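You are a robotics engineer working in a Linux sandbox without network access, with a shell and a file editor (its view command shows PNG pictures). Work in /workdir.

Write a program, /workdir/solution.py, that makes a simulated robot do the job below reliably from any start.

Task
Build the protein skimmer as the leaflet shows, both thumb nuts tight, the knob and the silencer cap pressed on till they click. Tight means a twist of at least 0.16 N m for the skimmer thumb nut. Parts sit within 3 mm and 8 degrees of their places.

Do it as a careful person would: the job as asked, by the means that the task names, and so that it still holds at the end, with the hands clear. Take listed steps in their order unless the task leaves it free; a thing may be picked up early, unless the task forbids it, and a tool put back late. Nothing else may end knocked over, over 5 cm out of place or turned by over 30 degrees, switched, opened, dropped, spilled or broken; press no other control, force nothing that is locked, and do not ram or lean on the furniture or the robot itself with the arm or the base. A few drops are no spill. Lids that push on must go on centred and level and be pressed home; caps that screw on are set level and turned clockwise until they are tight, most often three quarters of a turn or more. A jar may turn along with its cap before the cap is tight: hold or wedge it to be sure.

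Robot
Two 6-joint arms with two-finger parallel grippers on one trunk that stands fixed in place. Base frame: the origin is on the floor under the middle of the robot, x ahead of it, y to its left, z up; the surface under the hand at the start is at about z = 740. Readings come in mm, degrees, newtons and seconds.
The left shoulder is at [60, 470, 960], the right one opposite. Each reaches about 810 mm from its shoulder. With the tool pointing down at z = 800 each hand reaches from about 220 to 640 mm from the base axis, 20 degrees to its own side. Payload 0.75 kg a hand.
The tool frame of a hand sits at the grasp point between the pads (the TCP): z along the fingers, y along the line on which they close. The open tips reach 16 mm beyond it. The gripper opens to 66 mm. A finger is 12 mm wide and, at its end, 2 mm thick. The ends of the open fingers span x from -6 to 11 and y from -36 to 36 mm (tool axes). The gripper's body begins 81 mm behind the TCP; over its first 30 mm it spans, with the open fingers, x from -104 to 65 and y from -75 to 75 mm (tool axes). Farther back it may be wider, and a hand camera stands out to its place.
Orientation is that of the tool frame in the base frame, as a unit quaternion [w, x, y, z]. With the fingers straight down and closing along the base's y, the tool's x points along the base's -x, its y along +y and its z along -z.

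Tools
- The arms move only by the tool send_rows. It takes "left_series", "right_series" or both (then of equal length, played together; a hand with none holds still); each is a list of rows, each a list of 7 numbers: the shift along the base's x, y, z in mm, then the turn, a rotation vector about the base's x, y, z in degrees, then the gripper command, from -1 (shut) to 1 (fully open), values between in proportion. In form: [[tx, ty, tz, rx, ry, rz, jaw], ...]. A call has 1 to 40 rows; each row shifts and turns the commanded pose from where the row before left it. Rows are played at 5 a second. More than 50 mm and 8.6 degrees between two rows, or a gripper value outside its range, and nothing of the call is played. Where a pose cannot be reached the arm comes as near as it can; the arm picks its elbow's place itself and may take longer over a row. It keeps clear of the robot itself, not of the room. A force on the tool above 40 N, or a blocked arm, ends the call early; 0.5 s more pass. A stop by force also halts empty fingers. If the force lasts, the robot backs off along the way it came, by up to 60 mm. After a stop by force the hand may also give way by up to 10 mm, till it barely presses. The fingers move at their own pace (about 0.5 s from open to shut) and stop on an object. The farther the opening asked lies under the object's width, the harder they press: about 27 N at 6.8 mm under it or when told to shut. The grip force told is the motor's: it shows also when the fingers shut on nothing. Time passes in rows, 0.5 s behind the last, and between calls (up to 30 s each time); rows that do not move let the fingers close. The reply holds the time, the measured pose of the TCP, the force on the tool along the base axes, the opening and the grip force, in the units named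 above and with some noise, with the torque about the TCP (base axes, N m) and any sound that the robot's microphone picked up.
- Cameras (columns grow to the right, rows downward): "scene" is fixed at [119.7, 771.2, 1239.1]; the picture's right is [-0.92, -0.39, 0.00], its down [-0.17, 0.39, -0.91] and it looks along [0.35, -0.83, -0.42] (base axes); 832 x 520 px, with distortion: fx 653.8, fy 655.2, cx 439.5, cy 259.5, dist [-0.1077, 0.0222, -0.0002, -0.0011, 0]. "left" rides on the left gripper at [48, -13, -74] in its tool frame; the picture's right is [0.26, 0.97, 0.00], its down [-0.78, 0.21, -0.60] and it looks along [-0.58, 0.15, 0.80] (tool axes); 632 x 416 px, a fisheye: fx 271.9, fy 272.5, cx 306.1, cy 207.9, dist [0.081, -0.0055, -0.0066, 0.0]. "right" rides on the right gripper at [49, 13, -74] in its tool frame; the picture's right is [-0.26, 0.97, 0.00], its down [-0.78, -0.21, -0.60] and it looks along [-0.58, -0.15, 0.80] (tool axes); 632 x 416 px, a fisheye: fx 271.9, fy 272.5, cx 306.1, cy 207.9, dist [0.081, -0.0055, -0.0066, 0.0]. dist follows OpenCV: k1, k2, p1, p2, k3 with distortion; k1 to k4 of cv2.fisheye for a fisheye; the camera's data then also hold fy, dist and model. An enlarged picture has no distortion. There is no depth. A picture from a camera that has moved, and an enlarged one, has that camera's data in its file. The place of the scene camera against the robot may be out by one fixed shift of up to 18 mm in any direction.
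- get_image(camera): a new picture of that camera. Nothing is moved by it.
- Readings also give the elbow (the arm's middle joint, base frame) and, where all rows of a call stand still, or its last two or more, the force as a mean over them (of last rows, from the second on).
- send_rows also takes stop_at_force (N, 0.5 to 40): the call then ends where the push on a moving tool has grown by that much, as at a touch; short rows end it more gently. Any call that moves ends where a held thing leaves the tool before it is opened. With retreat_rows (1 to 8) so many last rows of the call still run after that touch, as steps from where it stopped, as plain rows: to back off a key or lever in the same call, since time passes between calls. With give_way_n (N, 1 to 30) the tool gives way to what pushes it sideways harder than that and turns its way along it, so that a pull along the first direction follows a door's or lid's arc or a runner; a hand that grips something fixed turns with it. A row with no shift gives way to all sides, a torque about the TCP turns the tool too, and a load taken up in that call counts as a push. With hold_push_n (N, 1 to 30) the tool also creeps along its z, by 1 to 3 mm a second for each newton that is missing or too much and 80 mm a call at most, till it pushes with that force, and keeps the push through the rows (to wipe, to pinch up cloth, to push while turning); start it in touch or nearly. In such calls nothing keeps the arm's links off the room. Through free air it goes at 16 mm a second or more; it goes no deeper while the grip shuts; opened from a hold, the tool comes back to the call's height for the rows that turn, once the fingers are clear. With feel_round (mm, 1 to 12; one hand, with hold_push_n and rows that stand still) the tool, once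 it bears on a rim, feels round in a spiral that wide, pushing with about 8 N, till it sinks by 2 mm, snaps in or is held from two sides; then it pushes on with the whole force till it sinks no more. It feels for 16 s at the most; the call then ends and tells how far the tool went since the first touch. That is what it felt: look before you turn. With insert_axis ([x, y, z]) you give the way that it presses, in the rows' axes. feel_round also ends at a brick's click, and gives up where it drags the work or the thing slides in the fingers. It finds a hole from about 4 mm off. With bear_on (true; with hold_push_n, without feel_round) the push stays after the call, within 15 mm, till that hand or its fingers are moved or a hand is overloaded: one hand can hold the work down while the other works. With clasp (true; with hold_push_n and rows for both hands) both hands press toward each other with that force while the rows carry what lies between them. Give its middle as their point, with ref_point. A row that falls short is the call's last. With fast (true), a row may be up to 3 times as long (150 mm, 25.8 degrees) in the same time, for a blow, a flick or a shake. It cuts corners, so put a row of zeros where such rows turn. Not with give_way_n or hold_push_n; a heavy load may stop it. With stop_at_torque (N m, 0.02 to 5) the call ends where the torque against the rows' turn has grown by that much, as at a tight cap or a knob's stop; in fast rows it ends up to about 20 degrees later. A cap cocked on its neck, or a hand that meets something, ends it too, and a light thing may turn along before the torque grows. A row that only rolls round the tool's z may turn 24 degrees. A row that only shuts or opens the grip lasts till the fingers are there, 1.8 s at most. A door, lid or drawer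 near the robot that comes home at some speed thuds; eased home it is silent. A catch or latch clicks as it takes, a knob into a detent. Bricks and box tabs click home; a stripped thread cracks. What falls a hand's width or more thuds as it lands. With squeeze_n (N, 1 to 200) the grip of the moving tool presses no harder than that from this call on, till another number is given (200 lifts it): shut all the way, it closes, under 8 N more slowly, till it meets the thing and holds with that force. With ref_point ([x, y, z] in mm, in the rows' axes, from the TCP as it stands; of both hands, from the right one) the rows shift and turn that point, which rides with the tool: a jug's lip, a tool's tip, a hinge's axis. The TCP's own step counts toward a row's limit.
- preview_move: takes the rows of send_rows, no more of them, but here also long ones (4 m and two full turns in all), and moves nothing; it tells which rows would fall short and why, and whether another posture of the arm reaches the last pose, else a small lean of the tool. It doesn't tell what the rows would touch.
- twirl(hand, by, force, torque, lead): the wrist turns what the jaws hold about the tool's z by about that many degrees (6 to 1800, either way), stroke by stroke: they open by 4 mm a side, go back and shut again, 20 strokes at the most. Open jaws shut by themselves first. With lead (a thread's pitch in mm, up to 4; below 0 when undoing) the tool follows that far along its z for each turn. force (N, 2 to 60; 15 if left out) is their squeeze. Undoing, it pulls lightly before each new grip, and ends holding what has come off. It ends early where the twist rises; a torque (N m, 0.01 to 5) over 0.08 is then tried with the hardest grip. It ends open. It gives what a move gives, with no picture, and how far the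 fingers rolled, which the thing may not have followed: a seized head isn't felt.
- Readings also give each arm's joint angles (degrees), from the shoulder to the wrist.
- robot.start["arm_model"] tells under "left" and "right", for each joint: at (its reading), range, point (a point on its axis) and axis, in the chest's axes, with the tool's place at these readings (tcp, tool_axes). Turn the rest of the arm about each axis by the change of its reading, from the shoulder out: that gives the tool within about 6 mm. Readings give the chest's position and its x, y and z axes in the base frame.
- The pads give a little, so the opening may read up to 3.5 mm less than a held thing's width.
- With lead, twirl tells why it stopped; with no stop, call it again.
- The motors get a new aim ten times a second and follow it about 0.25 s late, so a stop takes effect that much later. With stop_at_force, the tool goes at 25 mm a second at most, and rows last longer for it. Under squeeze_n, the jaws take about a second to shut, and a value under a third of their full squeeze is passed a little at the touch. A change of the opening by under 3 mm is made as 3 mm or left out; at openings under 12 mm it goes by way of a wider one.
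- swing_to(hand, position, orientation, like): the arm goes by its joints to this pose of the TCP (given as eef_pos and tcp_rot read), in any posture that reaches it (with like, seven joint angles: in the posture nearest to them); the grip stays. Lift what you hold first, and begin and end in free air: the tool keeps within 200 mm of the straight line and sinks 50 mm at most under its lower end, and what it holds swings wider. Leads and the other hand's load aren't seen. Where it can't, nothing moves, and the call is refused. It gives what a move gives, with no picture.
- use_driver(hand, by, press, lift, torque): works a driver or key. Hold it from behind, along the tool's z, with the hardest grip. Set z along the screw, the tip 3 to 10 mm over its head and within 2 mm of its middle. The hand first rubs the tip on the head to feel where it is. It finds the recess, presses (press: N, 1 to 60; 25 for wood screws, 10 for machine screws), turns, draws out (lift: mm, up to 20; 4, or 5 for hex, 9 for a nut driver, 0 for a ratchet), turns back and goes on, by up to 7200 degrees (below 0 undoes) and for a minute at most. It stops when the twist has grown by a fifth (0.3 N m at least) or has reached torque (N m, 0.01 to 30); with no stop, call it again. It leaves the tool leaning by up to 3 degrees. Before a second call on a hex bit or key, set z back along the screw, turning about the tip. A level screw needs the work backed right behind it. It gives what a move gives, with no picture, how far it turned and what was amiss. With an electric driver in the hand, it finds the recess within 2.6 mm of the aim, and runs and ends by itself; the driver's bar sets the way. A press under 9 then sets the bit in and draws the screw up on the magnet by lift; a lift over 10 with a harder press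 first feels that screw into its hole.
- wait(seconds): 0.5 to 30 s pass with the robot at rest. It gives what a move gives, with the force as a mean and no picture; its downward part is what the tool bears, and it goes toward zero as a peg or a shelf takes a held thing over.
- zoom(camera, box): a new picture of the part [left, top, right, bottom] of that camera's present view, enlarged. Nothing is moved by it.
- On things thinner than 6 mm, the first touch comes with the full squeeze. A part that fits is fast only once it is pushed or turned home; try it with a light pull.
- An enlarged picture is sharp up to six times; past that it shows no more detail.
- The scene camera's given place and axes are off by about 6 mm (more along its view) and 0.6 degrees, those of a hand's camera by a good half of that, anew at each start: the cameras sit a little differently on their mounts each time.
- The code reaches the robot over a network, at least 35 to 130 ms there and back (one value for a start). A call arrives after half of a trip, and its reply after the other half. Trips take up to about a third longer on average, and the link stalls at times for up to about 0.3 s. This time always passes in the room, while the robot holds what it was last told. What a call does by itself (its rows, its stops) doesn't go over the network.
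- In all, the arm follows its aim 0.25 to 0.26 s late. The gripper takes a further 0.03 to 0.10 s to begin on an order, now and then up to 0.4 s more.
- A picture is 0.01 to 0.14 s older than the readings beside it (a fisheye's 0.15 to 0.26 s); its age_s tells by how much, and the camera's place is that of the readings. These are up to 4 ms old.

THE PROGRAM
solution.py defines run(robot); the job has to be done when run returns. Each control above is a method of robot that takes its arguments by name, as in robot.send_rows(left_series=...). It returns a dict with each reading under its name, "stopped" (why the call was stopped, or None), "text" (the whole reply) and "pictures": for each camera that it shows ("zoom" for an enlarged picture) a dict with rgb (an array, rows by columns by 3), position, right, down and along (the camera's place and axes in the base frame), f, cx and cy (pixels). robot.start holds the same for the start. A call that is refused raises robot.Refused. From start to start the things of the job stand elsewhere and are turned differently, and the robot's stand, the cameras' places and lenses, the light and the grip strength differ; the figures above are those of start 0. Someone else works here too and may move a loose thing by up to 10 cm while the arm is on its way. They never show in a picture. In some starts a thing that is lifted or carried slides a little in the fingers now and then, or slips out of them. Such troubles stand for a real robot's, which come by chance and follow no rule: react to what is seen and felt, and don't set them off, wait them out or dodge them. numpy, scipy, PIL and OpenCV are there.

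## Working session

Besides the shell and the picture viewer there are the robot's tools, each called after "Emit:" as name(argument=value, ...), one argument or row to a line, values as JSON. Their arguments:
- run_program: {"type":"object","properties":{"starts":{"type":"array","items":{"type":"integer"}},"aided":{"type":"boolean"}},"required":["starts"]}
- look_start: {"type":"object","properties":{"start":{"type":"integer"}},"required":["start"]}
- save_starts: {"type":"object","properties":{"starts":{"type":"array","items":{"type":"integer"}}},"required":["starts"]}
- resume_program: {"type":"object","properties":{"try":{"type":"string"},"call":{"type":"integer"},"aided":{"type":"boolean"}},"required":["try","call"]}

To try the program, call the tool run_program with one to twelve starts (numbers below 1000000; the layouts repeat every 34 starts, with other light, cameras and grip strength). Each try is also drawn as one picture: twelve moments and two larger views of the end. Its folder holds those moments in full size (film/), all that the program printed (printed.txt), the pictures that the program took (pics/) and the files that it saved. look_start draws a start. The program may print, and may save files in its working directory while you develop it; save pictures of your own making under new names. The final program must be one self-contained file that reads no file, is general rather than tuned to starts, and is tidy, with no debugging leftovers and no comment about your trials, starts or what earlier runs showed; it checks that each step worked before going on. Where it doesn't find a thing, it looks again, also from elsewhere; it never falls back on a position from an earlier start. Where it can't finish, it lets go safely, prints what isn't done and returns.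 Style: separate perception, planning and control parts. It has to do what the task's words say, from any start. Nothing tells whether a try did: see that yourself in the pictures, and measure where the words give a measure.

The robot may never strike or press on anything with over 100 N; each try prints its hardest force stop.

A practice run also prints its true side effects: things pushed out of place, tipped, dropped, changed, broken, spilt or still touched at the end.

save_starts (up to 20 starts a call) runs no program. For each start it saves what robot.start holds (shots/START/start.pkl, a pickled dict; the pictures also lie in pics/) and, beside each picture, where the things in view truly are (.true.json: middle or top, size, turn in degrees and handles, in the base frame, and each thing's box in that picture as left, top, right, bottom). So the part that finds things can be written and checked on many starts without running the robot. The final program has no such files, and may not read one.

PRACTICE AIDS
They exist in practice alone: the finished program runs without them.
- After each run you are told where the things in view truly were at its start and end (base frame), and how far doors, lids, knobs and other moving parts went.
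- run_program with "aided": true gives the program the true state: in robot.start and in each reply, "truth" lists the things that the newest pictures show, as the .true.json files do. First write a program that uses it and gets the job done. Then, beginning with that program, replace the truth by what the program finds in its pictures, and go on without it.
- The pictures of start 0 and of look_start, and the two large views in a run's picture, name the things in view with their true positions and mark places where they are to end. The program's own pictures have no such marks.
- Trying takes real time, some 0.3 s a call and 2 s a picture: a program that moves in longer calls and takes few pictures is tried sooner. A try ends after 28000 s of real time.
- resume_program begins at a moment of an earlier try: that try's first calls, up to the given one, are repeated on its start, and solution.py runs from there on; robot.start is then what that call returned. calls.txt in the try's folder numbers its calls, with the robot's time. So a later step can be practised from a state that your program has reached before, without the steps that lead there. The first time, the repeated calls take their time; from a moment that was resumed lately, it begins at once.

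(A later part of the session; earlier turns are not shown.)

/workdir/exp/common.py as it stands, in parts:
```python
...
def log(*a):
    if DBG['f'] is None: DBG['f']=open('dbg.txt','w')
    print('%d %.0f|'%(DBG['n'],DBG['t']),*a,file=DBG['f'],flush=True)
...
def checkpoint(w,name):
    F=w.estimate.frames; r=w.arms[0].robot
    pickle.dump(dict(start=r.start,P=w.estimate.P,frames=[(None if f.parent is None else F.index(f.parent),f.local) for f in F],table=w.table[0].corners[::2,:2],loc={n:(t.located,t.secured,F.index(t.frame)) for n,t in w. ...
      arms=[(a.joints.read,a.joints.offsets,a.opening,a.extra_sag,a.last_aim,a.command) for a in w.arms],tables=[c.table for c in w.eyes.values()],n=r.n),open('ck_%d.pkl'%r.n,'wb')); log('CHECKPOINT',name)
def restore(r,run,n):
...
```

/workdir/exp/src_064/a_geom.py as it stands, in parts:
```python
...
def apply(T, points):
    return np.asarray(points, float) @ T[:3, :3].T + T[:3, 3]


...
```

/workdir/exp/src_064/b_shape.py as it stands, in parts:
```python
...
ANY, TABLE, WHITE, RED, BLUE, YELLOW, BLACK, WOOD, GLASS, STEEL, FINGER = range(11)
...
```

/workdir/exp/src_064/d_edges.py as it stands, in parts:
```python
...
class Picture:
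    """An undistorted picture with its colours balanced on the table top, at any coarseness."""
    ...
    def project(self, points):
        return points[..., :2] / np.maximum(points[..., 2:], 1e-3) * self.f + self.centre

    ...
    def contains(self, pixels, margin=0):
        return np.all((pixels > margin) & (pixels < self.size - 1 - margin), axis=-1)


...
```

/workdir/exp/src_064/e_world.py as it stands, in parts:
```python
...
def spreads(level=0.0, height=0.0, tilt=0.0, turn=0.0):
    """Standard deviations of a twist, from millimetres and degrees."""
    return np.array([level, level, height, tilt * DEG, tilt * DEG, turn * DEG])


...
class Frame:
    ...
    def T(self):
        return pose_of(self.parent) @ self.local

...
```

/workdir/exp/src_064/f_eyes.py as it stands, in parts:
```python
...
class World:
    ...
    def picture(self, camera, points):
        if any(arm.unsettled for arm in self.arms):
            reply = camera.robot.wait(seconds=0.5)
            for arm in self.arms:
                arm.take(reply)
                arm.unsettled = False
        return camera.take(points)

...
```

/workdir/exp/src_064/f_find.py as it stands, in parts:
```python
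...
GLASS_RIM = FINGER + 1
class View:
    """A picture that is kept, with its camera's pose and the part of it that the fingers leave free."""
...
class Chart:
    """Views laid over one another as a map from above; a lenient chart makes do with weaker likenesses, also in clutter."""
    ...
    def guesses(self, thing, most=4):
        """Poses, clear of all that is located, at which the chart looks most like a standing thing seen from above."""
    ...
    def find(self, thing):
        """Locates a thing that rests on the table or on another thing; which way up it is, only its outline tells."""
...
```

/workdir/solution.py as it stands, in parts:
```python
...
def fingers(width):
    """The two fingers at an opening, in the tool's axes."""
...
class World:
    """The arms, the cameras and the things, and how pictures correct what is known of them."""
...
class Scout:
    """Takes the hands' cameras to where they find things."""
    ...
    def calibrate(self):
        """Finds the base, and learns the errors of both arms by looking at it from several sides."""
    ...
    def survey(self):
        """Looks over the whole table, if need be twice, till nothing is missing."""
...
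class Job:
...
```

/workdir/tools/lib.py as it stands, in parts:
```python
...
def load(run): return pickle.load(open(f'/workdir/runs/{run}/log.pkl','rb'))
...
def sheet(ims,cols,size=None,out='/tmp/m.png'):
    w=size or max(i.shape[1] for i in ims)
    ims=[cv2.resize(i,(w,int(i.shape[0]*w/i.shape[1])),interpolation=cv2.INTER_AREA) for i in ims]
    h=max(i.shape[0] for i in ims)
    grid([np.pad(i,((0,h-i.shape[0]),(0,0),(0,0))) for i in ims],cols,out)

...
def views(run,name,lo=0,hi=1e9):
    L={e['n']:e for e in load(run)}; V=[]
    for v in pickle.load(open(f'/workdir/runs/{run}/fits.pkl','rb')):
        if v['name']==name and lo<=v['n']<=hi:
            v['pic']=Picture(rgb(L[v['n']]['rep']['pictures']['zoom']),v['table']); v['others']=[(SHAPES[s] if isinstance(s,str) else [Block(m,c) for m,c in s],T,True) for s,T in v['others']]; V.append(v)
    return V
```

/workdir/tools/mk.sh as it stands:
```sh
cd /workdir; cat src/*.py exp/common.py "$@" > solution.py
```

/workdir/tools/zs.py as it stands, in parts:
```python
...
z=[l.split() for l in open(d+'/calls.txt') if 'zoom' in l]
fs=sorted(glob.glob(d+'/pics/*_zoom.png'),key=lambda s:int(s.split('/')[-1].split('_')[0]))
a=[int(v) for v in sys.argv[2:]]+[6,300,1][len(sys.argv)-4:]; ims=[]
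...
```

```bash
cd /workdir; cmp solution.py exp/final_064.py && python3 - <<'E'
import sys; sys.path.insert(0,'tools')
from lib import *
ims=[]
for k in (190,191,192,193,194,195,196,198,199):
    d='/workdir/runs/064_start%d'%k
    fs=sorted(glob.glob(d+'/pics/*_zoom.png'),key=lambda s:int(s.split('/')[-1].split('_')[0]))
    for f in (fs[-3],fs[-1]):
        im=cv2.imread(f); cv2.putText(im,str(k),(5,40),0,1.3,(0,255,0),3); ims.append(im)
sheet(ims,6,320)
E
cp /tmp/m.png /tmp/end.png; python3 tools/zs.py 064_start200 0 200 8 230 1; cat src/f_find.py
```

```text
46


# ======================================================================
# Perception: finding things anywhere on the table
# ======================================================================

YAWS = np.radians(np.arange(0, 360, 6))
GLASS_RIM = FINGER + 1


class View:
    """A picture that is kept, with its camera's pose and the part of it that the fingers leave free."""

    def __init__(self, camera, picture):
        self.picture, self.back = picture, inv(camera.frame.T)
        self.fingers = (fingers(camera.arm.width), self.back @ camera.arm.T, True)
        self.free = np.pad(np.ones(picture.size[::-1] - 6, np.uint8), 3)
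        self.free = self.without(apply(camera.arm.T, blade.corners) for blade in self.fingers[0][::3])

    def without(self, bodies):
        """The free pixels that none of some bodies covers; each is given by points of the room."""
        free = self.free.copy()
        for points in bodies:
            seen = apply(self.back, points)
            if seen[:, 2].min() > 5:
                hull = cv2.convexHull(self.picture.project(seen).astype(np.int32))
                cv2.polylines(cv2.fillConvexPoly(free, hull, 0), [hull], True, 0, 7)
        return free

    def evidence(self):
        """For each material, how much each pixel looks like a thing made of it.

        Glass shows as a bluish haze, and its rim as a thin line that is bluer still."""
        image = self.picture.level(1.0)
        like, (r, g, b) = likeness(image), np.moveaxis(np.log(image + 0.03), -1, 0)
        lit = ramp(image.min(-1), 0.25, 0.4)
        lines = cv2.morphologyEx(b - (r + g) / 2, cv2.MORPH_TOPHAT, np.ones((21, 21)))
        evidence = np.dstack([(like + 1 - like[..., TABLE, None]) / 2, ramp(lines, 0.015, 0.07) * lit])
        evidence[..., GLASS] = ramp(b - r, -0.07, 0.03) * ramp(b - r, 0.3, 0.2) * lit
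        evidence[..., TABLE], evidence[..., ANY] = like[..., TABLE], np.maximum(1 - like[..., TABLE], evidence[..., GLASS])
        return (255 * evidence).astype(np.uint8)

    def plain(self):
        """The pixels outside all wide patches that are not table: there, the leaflet's print could pass for a part."""
        width = self.picture.size.max() // 6
        cores = cv2.blur(np.pad(self.evidence[..., TABLE], width, "edge"), (width, width)) < 0.15 * 255
        return 1 - cv2.dilate(cores.astype(np.uint8), np.ones((width, width)))[width:-width, width:-width]


class Find(NamedTuple):
    """A pose that a thing may have, how well its outline suits the views there, and how much the chart speaks for it."""
    T: np.ndarray
    spread: np.ndarray
    quality: float
    credit: float


class Chart:
    """Views laid over one another as a map from above; a lenient chart makes do with weaker likenesses, also in clutter."""

    CELL = 1.5
    CORNER, CELLS = np.array([150.0, -720.0]), (480, 960)

    def __init__(self, world, views, lenient=False):
        self.world, self.views, self.lenient = world, views, lenient

    def layer(self, material, height, known=()):
        """The mean evidence for a material at a height over the table, leaving out what known things cover."""
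        plane = np.array([[self.CELL, 0, self.CORNER[0]], [0, self.CELL, self.CORNER[1]], [0, 0, TABLE_Z + height], [0, 0, 1]])
        total, count = np.zeros((2, *self.CELLS[::-1]), np.float32)
        bodies = [apply(thing.T, solid.surface(10.0)) for thing in known for solid in thing.solids]
        for view in self.views:
            f, (cx, cy) = view.picture.f, view.picture.centre
            onto = np.array([[f, 0, cx], [0, f, cy], [0, 0, 1]]) @ view.back[:3] @ plane
            free = view.without(bodies).astype(np.float32) * (view.plain if material == ANY and not self.lenient else 1)
            for sums, image in ((total, view.evidence[..., material] * free / 255), (count, free)):
                sums += cv2.warpPerspective(image, onto, self.CELLS, flags=cv2.INTER_LINEAR | cv2.WARP_INVERSE_MAP)
        return total / np.maximum(count, 1)

    def table(self):
        """As much of the table top as has been seen."""
        green = cv2.erode((self.layer(TABLE, 0) > 0.7).astype(np.uint8), np.ones((5, 5)))
        largest = max(cv2.findContours(green, cv2.RETR_EXTERNAL, cv2.CHAIN_APPROX_SIMPLE)[0], key=cv2.contourArea)
        return table_top(cv2.approxPolyDP(cv2.convexHull(largest), 3, True)[:, 0] * self.CELL + self.CORNER)

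    def guesses(self, thing, most=4):
        """Poses, clear of all that is located, at which the chart looks most like a standing thing seen from above."""
        body = thing.solids[0]
        height = body.a[body.a[:, 0] > 0.9 * body.radius, 1].max() if thing.round else body.high[2]
        known = [other for other in self.world.located() if other.kind not in RIDERS or body.material in (WOOD, GLASS)]
        cells = self.cells(np.linalg.norm(thing.corners[:, :2], axis=1).max()) + (height - 1) * EZ
        footprints = ((resting(thing.kind, 0, yaw=yaw), body.distance(cells @ rot_z(yaw)))
                      for yaw in ([0] if thing.round else YAWS))
        if body.material == GLASS:
            haze = np.mean([self.layer(GLASS, level, known) for level in np.linspace(0, height, 4)], axis=0)
            return self.matches(haze * (1 + self.layer(GLASS_RIM, height, known)), footprints, 60)[:most]
        return self.matches(self.layer(body.material, height, known), footprints, 60)[:most]

    def fallen_guesses(self, thing, tilt):
        """Poses at which a fallen part would best account for a patch that is neither table nor a known thing."""
        rest = resting(thing.kind, tilt)
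        points = apply(rest, cloud(thing.kind))
        shadow = Block(ANY, [(x, y, z) for x, y in cv2.approxPolyDP(cv2.convexHull(np.float32(points[:, :2])), 0.5, True)[:, 0]
                             for z in (-50, 50)])
        cells, yaws = self.cells(np.linalg.norm(points[:, :2], axis=1).max()), YAWS if tilt < 180 else [0]
        footprints = ((resting(thing.kind, tilt, yaw=yaw), shadow.distance(cells @ rot_z(yaw))) for yaw in yaws)
        layer = self.layer(ANY, points[:, 2].mean() - TABLE_Z, self.world.located())
        guesses = self.matches(layer, footprints, 27)[:12]
        return [(match, T) for match, T in guesses if match > 0.75 * guesses[0][0]]

    def cells(self, radius):
        """The middles of the cells of a square that reaches well round a circle."""
        half = int(radius / self.CELL) + 8
        return lattice([0], *[np.arange(-half, half + 1) * self.CELL] * 2)[:, ::-1]

    def matches(self, layer, footprints, least_turn):
        """Distinct poses at which footprints stand out in a layer, the best first.

        A footprint is a pose over the chart's origin, and each cell's distance from the outline."""
        peaks, distinct = [], []
        for T, gap in footprints:
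            gap = gap.reshape(math.isqrt(len(gap)), -1)
            inside, around = gap < 0, (gap > 1.5) & (gap < 9)
            match = cv2.filter2D(layer, -1, inside / inside.sum() - around / around.sum())
            for _ in range(4):
                _, value, _, cell = cv2.minMaxLoc(match)
                peaks.append((value, shifted(T, [*np.multiply(cell, self.CELL) + self.CORNER, 0])))
                cv2.circle(match, cell, 20, -1, -1)
        apart = spreads(30, 30, least_turn, least_turn)
        for value, T in sorted(peaks, key=lambda peak: -peak[0]):
            if value > 0.15 and all(norm(twist_between(T, other) / apart) > 1 for _, other in distinct):
                distinct.append((value, T))
        return distinct

    def test(self, solids, T, spread):
        """Fits a shape in the views that show it best; gives how well it suits them, and its mean pose."""
        shown = []
        for view in self.views:
            pixels = view.picture.project(apply(view.back @ T, surface(solids, 12.0)))
            free = view.free[tuple(pixels[view.picture.contains(pixels)].astype(int).T[::-1])]
            shown.append(free.sum() / len(pixels) + 0.01 * view.picture.f / norm((view.back @ T)[:3, 3]))
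        qualities, twists = [], []
        for k in np.argsort(shown)[::-1][:3]:
            if shown[k] > max(0.5, max(shown) - 0.25):
                view = self.views[k]
                axes = both_parts(view.back[:3, :3])
                others = [(thing.solids, view.back @ thing.T, True) for thing in self.world.located()
                          if norm((thing.T - T)[:2, 3]) < 200]
                fit = Fit(view.picture, solids, view.back @ T, axes * spread ** 2 @ axes.T,
                          [(self.world.table, view.back, True), view.fingers, *others]).run()
                qualities.append(fit.quality * (fit.count > 20) + 1e-6)
                twists.append(twist_between(T, inv(view.back) @ fit.T))
        if not qualities:
            return 0.0, T
        return np.mean(qualities), nudged(T, np.average(twists, 0, np.square(qualities)) * (spread > spreads(0, 1, 1, 0)))

    def rests(self, thing):
        """Poses in which a thing may rest, on the table or on what stands there, each with its spread and its credit."""
        trust = 0.6 if thing.glassy else 0.3
        for tilt in thing.tilts:
            for match, T in self.fallen_guesses(thing, tilt) if tilt else self.guesses(thing):
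                if self.world.inland(T[None, :3, 3])[0] > -15:
                    spread = thing.standing_spread(3, T) * ([1.3, 1.3, 1, 1, 1, 3.5] if tilt else 1)
                    yield T, spread, trust * match - 0.1 * (tilt > 0)
                if thing.round and not (tilt or thing.glassy) and self.world.thing_under(T[:3, 3], thing.radius - 3):
                    for height in (8, 16):
                        yield raised(T, height), spreads(3, 2.5, 50 / thing.height, 0), trust * match

    def find(self, thing):
        """Locates a thing that rests on the table or on another thing; which way up it is, only its outline tells."""
        riders = {self.world.things[name]: at for name, at in RIDERS.get(thing.kind, {}).items()}
        solids = thing.solids + [Lathe(solid.material, solid.a + [0, at[2]], at) for rider, at in riders.items()
                                 for solid in rider.solids]
        least, estimate, finds = 0.53 if thing.solids[0].material == GLASS else 0.62, self.world.estimate, []
        for T, spread, credit in self.rests(thing):
            quality, T = self.test(solids, T, np.maximum(spread, spreads(2.5, 1, 0.2, 0)))
            log('  guess', thing.name, '%.2f+%.2f' % (quality, credit), T[:3, 3], '%.0f' % (yaw_of(T) / DEG), 'tilt %.0f to %.0f' % (tilt_of(T) / DEG, math.atan2(T[1, 2], T[0, 2]) / DEG))  #D
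            if quality > max(0.3, least - credit - 0.1 * self.lenient):
                finds.append(Find(T, spread, quality, credit))
        if finds:
            spot = max(finds, key=lambda find: find.quality + find.credit).T[:2, 3]
            there = [find for find in finds if norm(find.T[:2, 3] - spot) < 10]
            best = max(there, key=lambda find: find.quality + 0.2 * find.credit)
            estimate.put(thing.frame, None, best.T, best.spread)
            thing.located = True
            for rider, at in riders.items():
                estimate.put(rider.frame, thing.frame, pose(at), spreads(1.5, 0.2, 0.5, 0))
                rider.located = True
```

View /tmp/end.png

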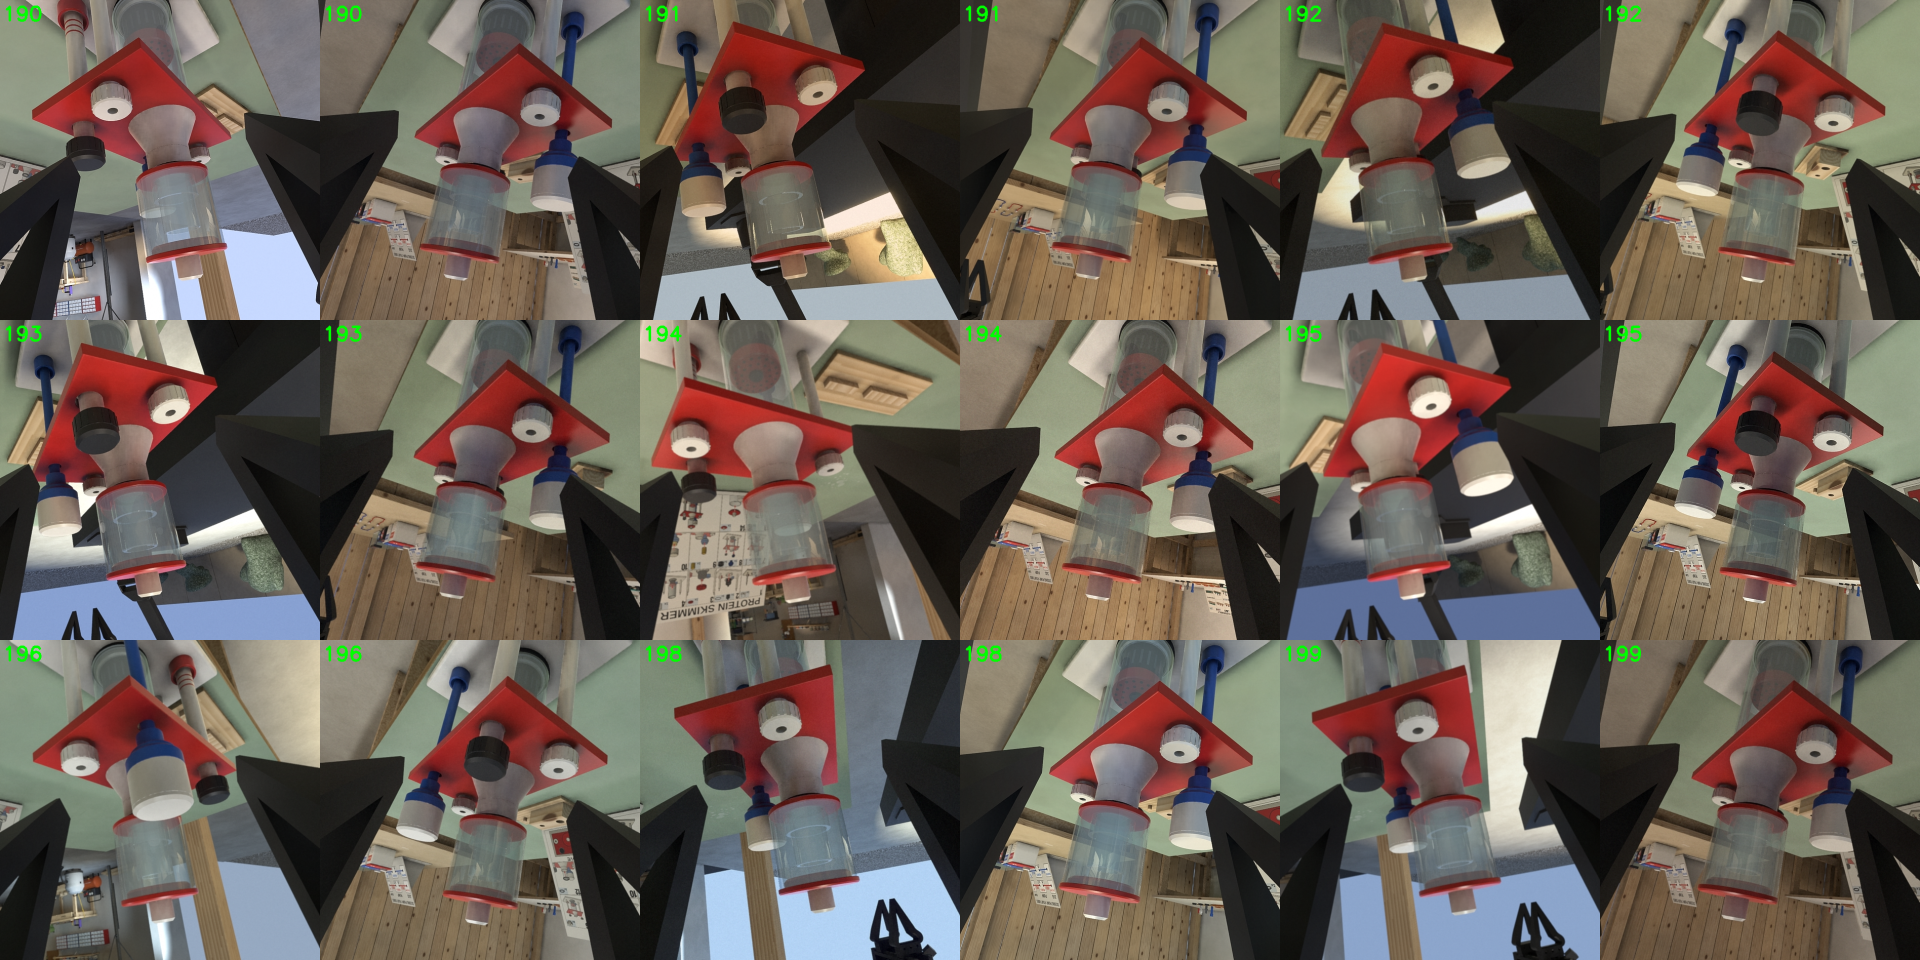

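View /tmp/m.png

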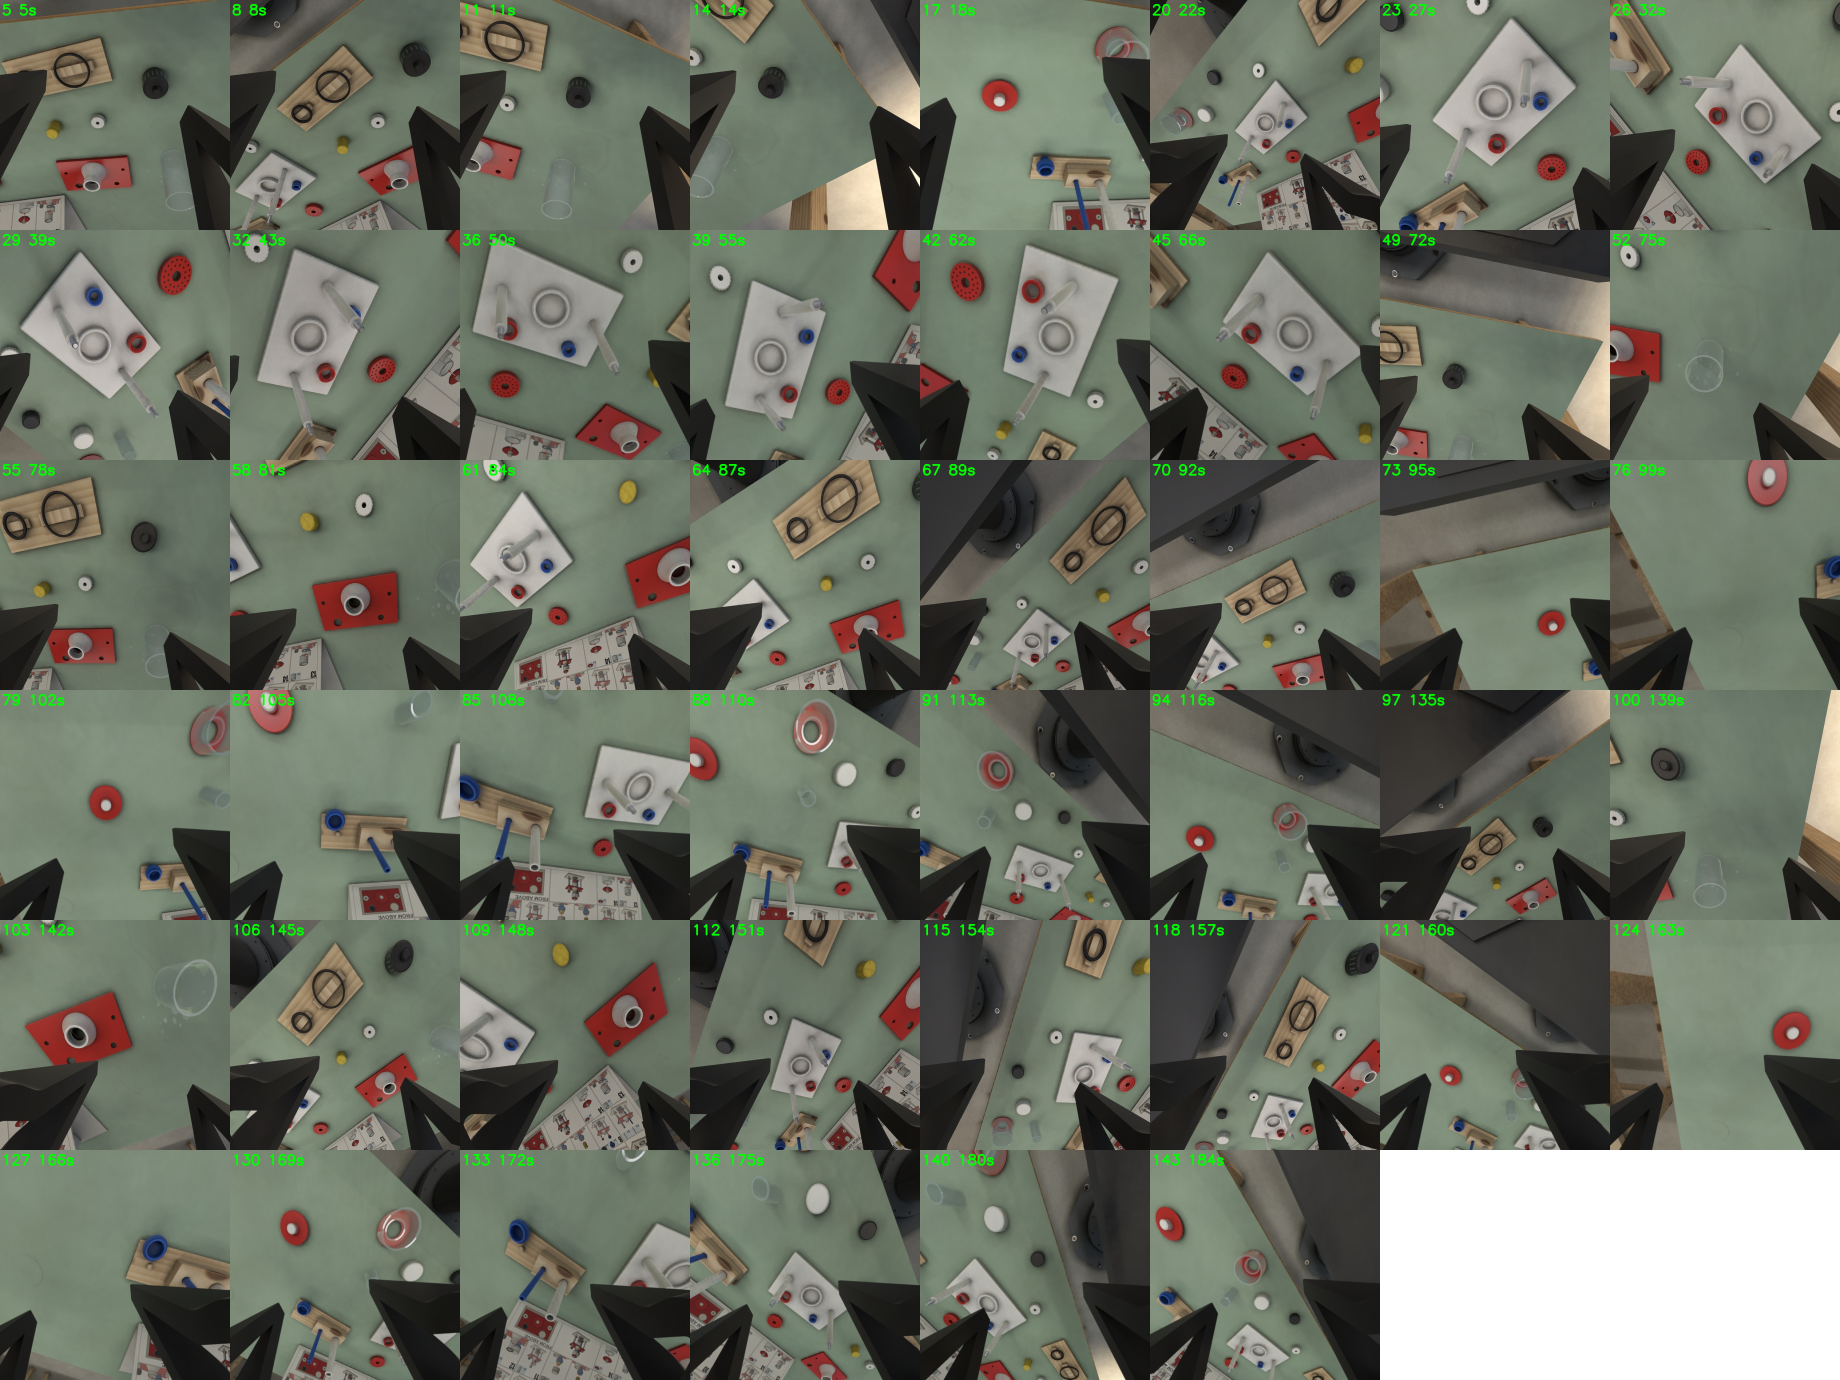

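```bash
cd /workdir; cmp solution.py exp/final_064.py && echo same; cat runs/064_start200/pics/052_zoom.json 2>/dev/null | head -c 700 || true; ls runs/064_start200/pics | tr '\n' ' ' | cut -c1-700; echo; grep -n "class Picture" -A75 src/d_edges.py | cut -d- -f2-; sed -n 1,13p tools/lib.py; cat exp/survey.py; grep -n "def picture" -A22 src/f_eyes.py | cut -d- -f2-
```

```text
same
{"position": [444.8, -139.5, 1091.4], "right": [-0.8501, -0.4801, -0.2163], "down": [-0.5137, 0.6661, 0.5406], "along": [-0.1155, 0.5708, -0.8129], "f": 675.5, "cx": 346.9, "cy": 512.6, "age_s": 0.162}000_left.json 000_left.png 000_right.json 000_right.png 000_scene.json 000_scene.png 006_zoom.json 006_zoom.png 009_zoom.json 009_zoom.png 013_zoom.json 013_zoom.png 016_zoom.json 016_zoom.png 020_zoom.json 020_zoom.png 024_zoom.json 024_zoom.png 027_zoom.json 027_zoom.png 031_zoom.json 031_zoom.png 035_zoom.json 035_zoom.png 039_zoom.json 039_zoom.png 044_zoom.json 044_zoom.png 048_zoom.json 048_zoom.png 052_zoom.json 052_zoom.png 056_zoom.json 056_zoom.png 061_zoom.json 061_zoom.png 064_zoom.json 064_zoom.png 068_zoom.json 068_zoom.png 071_zoom.json 071_zoom.png 075_zoom.json 075_zoom.png 078_zoom.json 078_zoom.png 082_zoom.json 082_zoom.png 085_zoom.json 085_zoom.png 089_zoom.json 089_zoo

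22:class Picture:
    """An undistorted picture with its colours balanced on the table top, at any coarseness."""

    TABLE_COLOUR = np.array([0.88, 1.0, 0.82], np.float32)
    CONTRAST = np.array([[0.33, 0.34, 0.33], [-1.4, 2.8, -1.4], [1.2, 0.0, -1.2]], np.float32)

    def __init__(self, data, usual_table):
        self.rgb = data["rgb"]
        self.f, self.centre = data["f"], np.array([data["cx"], data["cy"]])
        self.size = np.array(self.rgb.shape[1::-1])
        small = cv2.resize(self.rgb, (64, 64), interpolation=cv2.INTER_AREA).reshape(-1, 3)
        alike = (np.linalg.norm(tint(small) - tint(usual_table), axis=1) < 0.04) & (small[:, 1] > 50)
        self.table_share = alike.mean()
        self.table = np.percentile(small[alike], 60, axis=0) if self.table_share > 0.1 else usual_table

    def level(self, scale):
        """The balanced picture shrunk by a factor. A burnt-out channel is never left the darkest: it would tint white."""
        image = self.rgb * (self.TABLE_COLOUR / self.table).astype(np.float32)
        r, g, b = np.moveaxis(image, -1, 0)
        middle = np.clip(b, np.minimum(r, g), np.maximum(r, g))[..., None]
        image += ramp(np.float32(self.rgb), 244, 252) * np.maximum(middle - image, 0)
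        if scale > 1:
            image = cv2.resize(image, None, fx=1 / scale, fy=1 / scale, interpolation=cv2.INTER_AREA)
        return cv2.GaussianBlur(image, (0, 0), 0.7)

    def project(self, points):
        return points[..., :2] / np.maximum(points[..., 2:], 1e-3) * self.f + self.centre

    def rays(self, pixels):
        return unit(np.c_[(pixels - self.centre) / self.f, np.ones(len(pixels))])

    def contains(self, pixels, margin=0):
        return np.all((pixels > margin) & (pixels < self.size - 1 - margin), axis=-1)


def likeness(colours):
    """How much balanced colours look like each material, from 0 to 1, along a new last axis."""
    r, g, b = np.moveaxis(np.log(colours + 0.03), -1, 0)
    green, warm, light = g - (r + b) / 2, r - b, colours.max(-1)
    grey = ramp(np.abs(warm), 0.42, 0.28) * ramp(r - g, 0.25, 0.15)
    like = np.zeros(colours.shape[:-1] + (FINGER + 1,), np.float32)
    like[..., TABLE] = ramp(green, 0.072, 0.122) * grey * ramp(light, 0.15, 0.3)
    like[..., WHITE] = ramp(green, 0.132, 0.082) * grey * ramp(light, 0.35, 0.5)
    like[..., RED] = ramp(r - g, 0.25, 0.45) * ramp(green, -0.04, -0.12)
    like[..., BLUE] = ramp(warm, -0.3, -0.55)
    like[..., YELLOW] = ramp(g - b, 0.55, 0.8) * ramp(green, 0.1, 0.2)
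    like[..., BLACK] = like[..., FINGER] = ramp(light, 0.6, 0.38) * ramp(np.abs(warm), 0.7, 0.45)
    like[..., WOOD] = ramp(warm, 0.25, 0.38) * ramp(np.abs(green - 0.04), 0.14, 0.08) * ramp(light, 0.25, 0.4)
    return like


KNOWN_COLOUR = np.isin(np.arange(FINGER + 1), (TABLE, WHITE, RED, BLUE, YELLOW, BLACK, WOOD, FINGER))


class Outline:
    """The edge points that a shape shows in a picture, with the materials expected on their two sides."""

    def __init__(self, picture, solids, T, others, scale=1.0, most=450):
        eye = inv(T)[:3, 3]
        rows = []
        for k, solid in enumerate(solids):
            if solid.outlined:
                reach = max(norm(eye - np.clip(eye, solid.low, solid.high)), 40.0)
                for points, tangents, f0, f1 in solid.outline(eye, max(5, 2.5 * scale) * reach / picture.f):
                    rows.append(np.c_[points, tangents, np.tile([k, f0, f1, solid.material], (len(points), 1))])
        rows = np.vstack(rows)
        seen = apply(T, rows[:, :3])
        rows = rows[(seen[:, 2] > 5) & picture.contains(picture.project(seen), 3 * scale)]
        rows = rows[spread(len(rows), 4 * most)]
        seen = apply(T, rows[:, :3])
        pixels = picture.project(seen)
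        along = unit(picture.project(seen + 0.01 * rows[:, 3:6] @ T[:3, :3].T) - pixels)
        normals = np.c_[-along[:, 1], along[:, 0]]
        offsets = np.array([-0.3, 0.3, -2.0 * scale, 2.0 * scale])
        rays = picture.rays((pixels + offsets[:, None, None] * normals).reshape(-1, 2))
import sys,glob,os
sys.path.insert(0,'/workdir/tools')
for _f in sorted(glob.glob('/workdir/src/*.py'))+['/workdir/exp/common.py']:
    exec(compile(open(_f).read(),_f,'exec'))
from plot import panel,grid
def load(run): return pickle.load(open(f'/workdir/runs/{run}/log.pkl','rb'))
def rgb(d): return dict(d,rgb=cv2.imdecode(d['rgb'],1)) if d['rgb'].ndim<3 else d
def sheet(ims,cols,size=None,out='/tmp/m.png'):
    w=size or max(i.shape[1] for i in ims)
    ims=[cv2.resize(i,(w,int(i.shape[0]*w/i.shape[1])),interpolation=cv2.INTER_AREA) for i in ims]
    h=max(i.shape[0] for i in ims)
    grid([np.pad(i,((0,h-i.shape[0]),(0,0),(0,0))) for i in ims],cols,out)

def main(r):
    import resource
    w=World(r); J=Job(w)
    try:
        J.scout.calibrate(); J.scout.survey(); checkpoint(w,'surveyed'); log('TABLE',w.table[0].corners[::2,:2].round().tolist())
        log('ALL DONE', resource.getrusage(resource.RUSAGE_SELF).ru_maxrss//1024,'MB')
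    except Trouble as t: log('GAVE UP',t)
168:    def picture(self, camera, points):
        if any(arm.unsettled for arm in self.arms):
            reply = camera.robot.wait(seconds=0.5)
            for arm in self.arms:
                arm.take(reply)
                arm.unsettled = False
        return camera.take(points)

    def look(self, camera, *things, around=None, least=0.3):
        """Measures things in one new picture; gives those that were seen well."""
        if around is None:
            around = np.vstack([apply(thing.T, thing.corners) for thing in things])
        picture, seen = self.picture(camera, around), []
        for thing in things if picture is not None else ():
            fit = self.fit(camera, picture, thing.solids, thing.frame)
            if fit.quality > least and fit.count > 30:
                self.accept(camera, fit, thing.frame)
                seen.append(thing)
        return seen

    def measure(self, cameras, part, host, point):
        """Measures a part against the skimmer, from the working hand and from aside."""
        base, marks = self.things["base"], self.marks(part, host)
```

```bash
cd /workdir && grep -n "def take" -A26 src/f_eyes.py | cut -d- -f2-; grep -n "self.table\b" src/f_eyes.py; python3 - <<'E'
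import sys; sys.path.insert(0,'tools')
from lib import *
import json
d='/workdir/runs/064_start200'
z=[l.split() for l in open(d+'/calls.txt') if 'zoom' in l]
fs=sorted(glob.glob(d+'/pics/*_zoom.png'),key=lambda s:int(s.split('/')[-1].split('_')[0]))
top,mid,bot=[],[],[]
for c,f in zip(z,fs):
    if int(c[0]) in (49,52,55,58,100,103,106):
        data=json.load(open(f[:-3]+'json')); data['rgb']=cv2.imread(f)[...,::-1].copy()
        small=cv2.resize(data['rgb'],(64,64),interpolation=cv2.INTER_AREA).reshape(-1,3).astype(float)
        g=small[:,1]-(small[:,0]+small[:,2])/2; tab=np.median(small[g>10],axis=0)
        v=View.__new__(View); v.picture=Picture(data,tab); e=v.evidence
        print(c[0],v.picture.table,'%.2f'%v.picture.table_share)
        top.append(cv2.imread(f)); mid.append(cv2.cvtColor(np.ascontiguousarray(e[...,GLASS]),8)); bot.append(cv2.cvtColor(np.ascontiguousarray(e[...,GLASS_RIM]),8))
sheet(top+mid+bot,7,270)
E
```

```text
34:    def take(self, points, margin=6):
        """An enlarged picture round some points of the room; None if they are out of view."""
        pixels = self.pixels(points)
        low, high = np.maximum(pixels.min(0) - margin, 0), np.minimum(pixels.max(0) + margin, self.size)
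        if np.any(high - low < 2 * margin):
            return None
        lacking = np.maximum(self.SHARPEST_BOX - (high - low), 0) / 2
        low, high = np.maximum(low - lacking, 0), np.minimum(high + lacking, self.size)
        data = self.robot.zoom(camera=self.name, box=[int(v) for v in (*low, *high)])["pictures"]["zoom"]
        picture = Picture(data, self.table)
        if picture.table_share > 0.3:
            self.table = picture.table
        return picture


class Thing:
    """A part of the kit, or a stand that parts lie on."""

    def __init__(self, name, kind, estimate):
        self.name, self.kind, self.solids = name, kind, SHAPES[kind]
        self.corners = bounds(self.solids)
        self.height = self.corners[:, 2].max()
        self.round = all(isinstance(solid, Lathe) for solid in self.solids)
        self.glassy = any(solid.material == GLASS for solid in self.solids)
        self.radius = self.corners[:, 0].max()
        self.steady = self.height < 8 * self.radius
        self.frame = Frame(estimate, None, np.eye(4), spreads())
25:        self.table = commonest(colours[colours[:, 1] > 0.6 * np.percentile(colours[:, 1], 70)])
43:        picture = Picture(data, self.table)
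45:            self.table = picture.table
84:        self.table = table_top(lattice((250, 750), (-500, 500)))
109:        sides = self.table[0].planes[np.abs(self.table[0].planes[:, 2]) < 0.5]
148:        shown = [(self.table, back, True)]
49 [114. 128. 111.] 0.39
52 [110. 123. 107.] 0.79
55 [104. 117. 101.] 0.68
58 [111. 124. 106.] 0.69
100 [110. 124. 108.] 0.72
103 [110. 123. 107.] 0.68
106 [115. 129. 111.] 0.55
```

View /tmp/m.png

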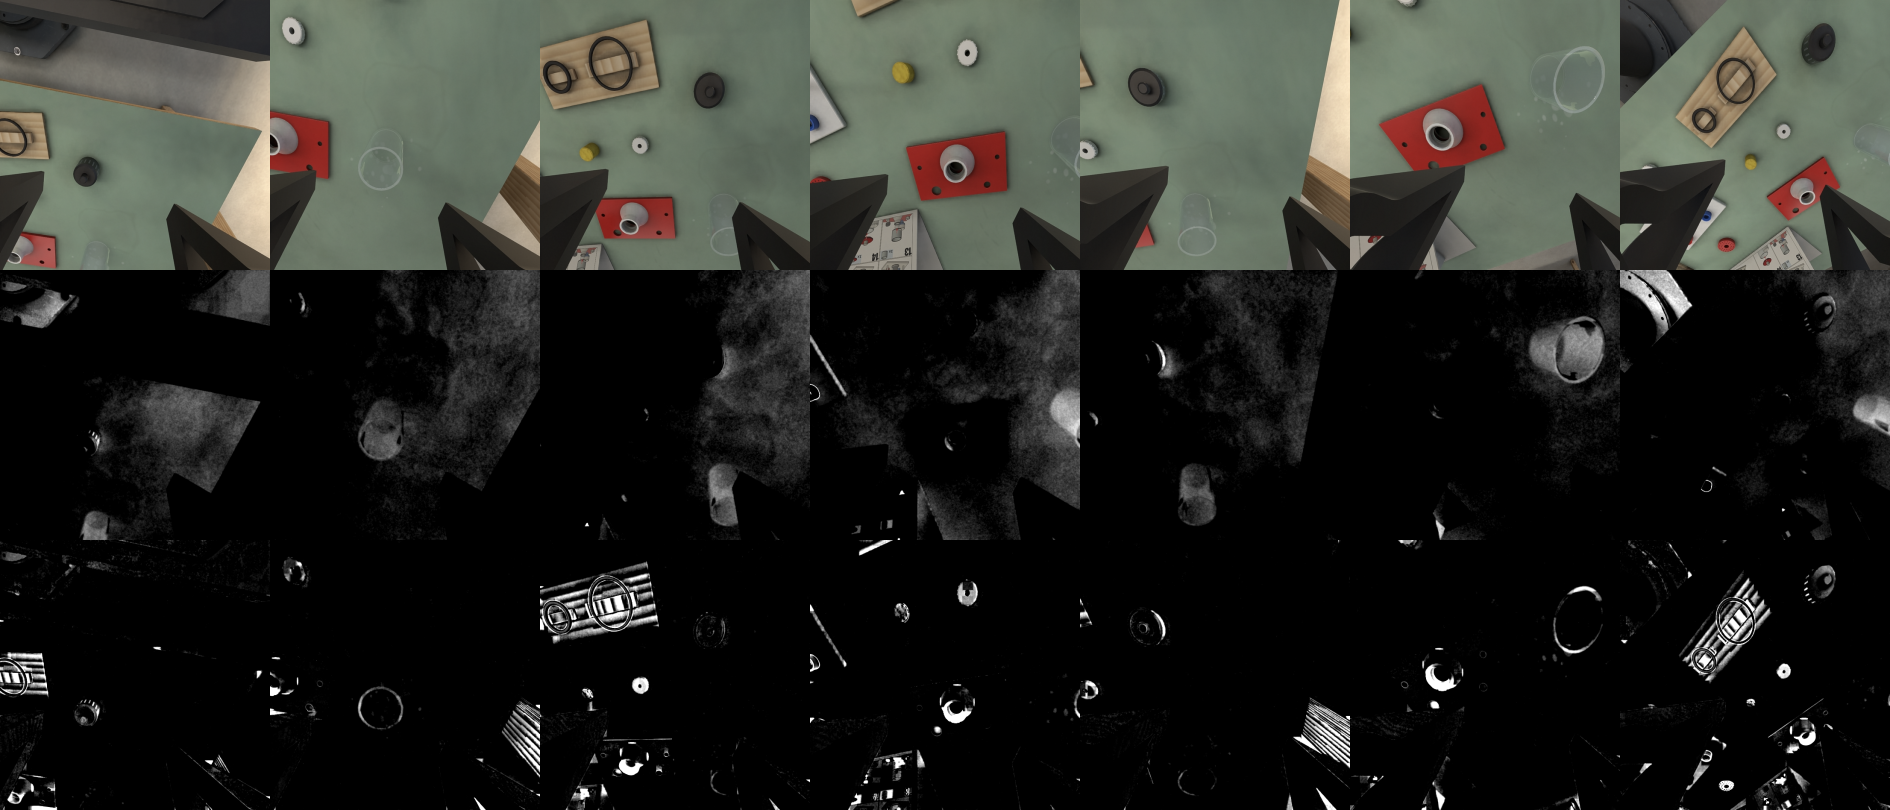

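```bash
cd /workdir; cat > exp/survey2.py <<'E'

def main(r):
    import resource
    w=World(r); J=Job(w); find0=Scout.find_missing
    def find_missing(s,views,lenient=False):
        ok=find0(s,views,lenient)
        if lenient or ok:
            checkpoint(w,'surveyed')
            pickle.dump([(v.picture.rgb,v.picture.f,v.picture.centre,v.picture.table,v.back,v.fingers[1],v.free) for v in views],open('views.pkl','wb'))
        return ok
    Scout.find_missing=find_missing
    try:
        J.scout.calibrate(); J.scout.survey(); log('ALL DONE')
    except Trouble as t: log('GAVE UP',t)
E
sh tools/mk.sh exp/survey2.py
```

```text
(no output)
```

Emit:
resume_program(
  try="064_start200",
  call=0,
)

```text
refused: call: 1 to 149 in that try
```

```bash
cd /workdir && cp exp/final_064.py solution.py; ls runs | tail -2; grep -a "guess\|GAVE\|ALL DONE" runs/065_start200/dbg.txt | grep -a "tube\|GAVE\|ALL" | cut -c1-150; ls runs/065_start200
```

```text
064_start199
064_start200grep: runs/065_start200/dbg.txt: No such file or directory
ls: cannot access 'runs/065_start200': No such file or directory
```

Emit:
save_starts(
  starts=[200],
)

```text
shots/200: start.pkl, pics/000_scene.true.json, pics/000_right.true.json, pics/000_left.true.json
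```

```bash
cd /workdir && head -3 runs/064_start200/calls.txt; ls shots/200; python3 - <<'E'
s=open('exp/survey2.py').read()
s=s.replace("    w=World(r);","    r.start=pickle.load(open('/workdir/shots/200/start.pkl','rb'))\n    w=World(r);")
open('exp/survey2.py','w').write(s)
E
sh tools/mk.sh exp/survey2.py
```

```text
1 0.8 s swing_to
2 1.6 s swing_to
3 4.0 s send_rows
pics
start.pkl
```

Emit:
resume_program(
  try="064_start200",
  call=1,
)

```text
start 200: the program ran to its end; ended at 179 s after 143 calls; force stops 0; side effects: none; picture: runs/066_start200/film.png
truly, at the start (base frame, mm): skimmer base middle [457.0, 2.0, 812.0], turned -76.0 degrees; large seal middle [326.0, 280.0, 759.0], turned -82.0 degrees; skimmer pump middle [358.0, 411.0, 768.0], turned -30.0 degrees; bubble plate middle [593.0, 12.0, 746.0], turned 50.0 degrees; body tube middle [552.0, 449.0, 795.0], turned -86.0 degrees; cone plate middle [583.0, 273.0, 765.0], turned -88.0 degrees; outlet pipe middle [577.0, -164.0, 823.0], turned -88.0 degrees; air pipe middle [579.0, -214.0, 820.0], turned -88.0 degrees; air silencer middle [551.0, -284.0, 766.0], turned 26.0 degrees; silencer foam middle [440.0, 218.0, 756.0], turned -178.0 degrees; neck tube middle [393.0, -194.0, 772.0], turned -77.0 degrees; small seal middle [337.0, 201.0, 759.0], turned -82.0 degrees; collection cup middle [305.0, -219.0, 770.0], turned 0.0 degrees; cup lid middle [410.0, -386.0, 753.0], turned 101.0 degrees; skimmer thumb nut middle [432.0, 305.0, 748.0], turned 178.0 degrees; skimmer thumb nut middle [342.0, 53.0, 748.0], turned -70.0 degrees
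truly, at the end (base frame, mm): skimmer base middle [457.0, 2.0, 812.0], turned -76.0 degrees; large seal middle [326.0, 280.0, 759.0], turned -82.0 degrees; skimmer pump middle [358.0, 411.0, 768.0], turned -30.0 degrees; bubble plate middle [593.0, 12.0, 746.0], turned 50.0 degrees; body tube middle [552.0, 449.0, 795.0], turned -86.0 degrees; cone plate middle [583.0, 273.0, 765.0], turned -88.0 degrees; outlet pipe middle [577.0, -164.0, 823.0], turned -88.0 degrees; air pipe middle [579.0, -214.0, 820.0], turned -88.0 degrees; air silencer middle [551.0, -284.0, 766.0], turned 26.0 degrees; silencer foam middle [440.0, 218.0, 756.0], turned -178.0 degrees; neck tube middle [393.0, -194.0, 772.0], turned -77.0 degrees; small seal middle [337.0, 201.0, 759.0], turned -82.0 degrees; collection cup middle [305.0, -219.0, 770.0], turned 0.0 degrees; cup lid middle [410.0, -386.0, 753.0], turned 101.0 degrees; skimmer thumb nut middle [432.0, 305.0, 748.0], turned 178.0 degrees; skimmer thumb nut middle [342.0, 53.0, 748.0], turned -70.0 degrees
```

```bash
cd /workdir && cp exp/final_064.py solution.py; d=runs/$(ls runs | tail -1); echo $d; grep -a "guess\|GAVE\|ALL DONE" $d/dbg.txt | grep -a "tube\|GAVE\|ALL" | cut -c1-150; ls $d
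```

```text
runs/066_start200
94 117|   guess neck tube 0.48+0.35 [ 409.81 -193.11  740.  ] 0 tilt 0 to 0
143 179| GAVE UP not found: body tube
calls.txt
ck_143.pkl
dbg.txt
film
film.png
fits
fits.pkl
log.pkl
pics
printed.txt
solution.py
views.pkl
```

```bash
cd /workdir && python3 - <<'E'
import sys; sys.path.insert(0,'tools'); from ed import sub
sub('src/f_find.py','''        apart = spreads(30, 30, least_turn, least_turn)
''','''        apart, least = spreads(30, 30, least_turn, least_turn), 0.05 if self.lenient else 0.15
''','''if value > 0.15 and all(''','''if value > least and all(''')
E
cat > exp/off200.py <<'E'
import sys; sys.path.insert(0,'tools')
from lib import *
import lib
lib.log=lambda *a:print(*a)
class Fake:
    start=None; n=0
    class Refused(Exception): pass
w=restore(Fake(),'066_start200',143)
V=[]
for rgb_,f,c,tab,back,fing,free in pickle.load(open('runs/066_start200/views.pkl','rb')):
    v=View.__new__(View); v.picture=Picture(dict(rgb=rgb_,f=f,cx=c[0],cy=c[1]),tab); v.picture.table=tab; v.back=back; v.fingers=(fingers(66),fing,True); v.free=free; V.append(v)
for n in ('base','pump','cone plate','cup lid','collection cup','neck tube'): print(n,w.things[n].T[:3,3])
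t=w.things['body tube']; t0=time.time()
print([(round(m,3),T[:2,3]) for m,T in Chart(w,V,True).guesses(t,10)])
Chart(w,V,True).find(t); print(t.located,t.T[:3,3],time.time()-t0)
print('neck lost'); n=w.things['neck tube']; n.located=False; t.located=False
for x in (t,n): Chart(w,V,True).find(x); print(x.located,x.T[:3,3])
print('views without the tube'); t.located=False
far=[v for v in V if not v.picture.contains(v.picture.project(apply(v.back,t.T[:3,3]+[[0,0,0],[0,0,110],[40,0,0],[-40,0,0],[0,-40,0]]))).any()]
Chart(w,far,True).find(t); print(len(far),t.located)
E
python3 exp/off200.py
```

```text
base [472.31   3.74 740.01]
pump [370.44 411.94 740.  ]
cone plate [584.16 275.16 740.  ]
cup lid [ 426.88 -384.64  740.  ]
collection cup [ 321.05 -218.38  740.  ]
neck tube [ 409.81 -193.11  740.  ]
[(0.146, array([564. , 451.5])), (0.078, array([868.5,  76.5])), (0.071, array([844.5, 120. ])), (0.066, array([849. , 172.5]))]
  guess body tube 0.51+0.09 [564.99 451.54 740.  ] 0 tilt 0 to 0
  guess body tube 0.38+0.05 [860.3   82.83 740.  ] 0 tilt 0 to 0
  guess body tube 0.42+0.04 [846.19 117.6  740.  ] 0 tilt 0 to 0
  guess body tube 0.22+0.04 [845.2 175.1 740. ] 0 tilt 0 to 0
True [564.99 451.54 740.  ] 4.670241355895996
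neck lost
  guess body tube 0.51+0.09 [564.99 451.54 740.  ] 0 tilt 0 to 0
  guess body tube 0.38+0.05 [860.3   82.83 740.  ] 0 tilt 0 to 0
  guess body tube 0.42+0.04 [846.19 117.6  740.  ] 0 tilt 0 to 0
  guess body tube 0.22+0.04 [845.2 175.1 740. ] 0 tilt 0 to 0
True [564.99 451.54 740.  ]
  guess neck tube 0.43+0.31 [ 409.79 -193.18  740.  ] 0 tilt 0 to 0
  guess neck tube 0.21+0.06 [790.25 -26.87 740.  ] 0 tilt 0 to 0
  guess neck tube 0.39+0.06 [ 854.15 -152.89  740.  ] 0 tilt 0 to 0
  guess neck tube 0.33+0.05 [813.08  57.3  740.  ] 0 tilt 0 to 0
True [ 409.79 -193.18  740.  ]
views without the tube
22 False
```

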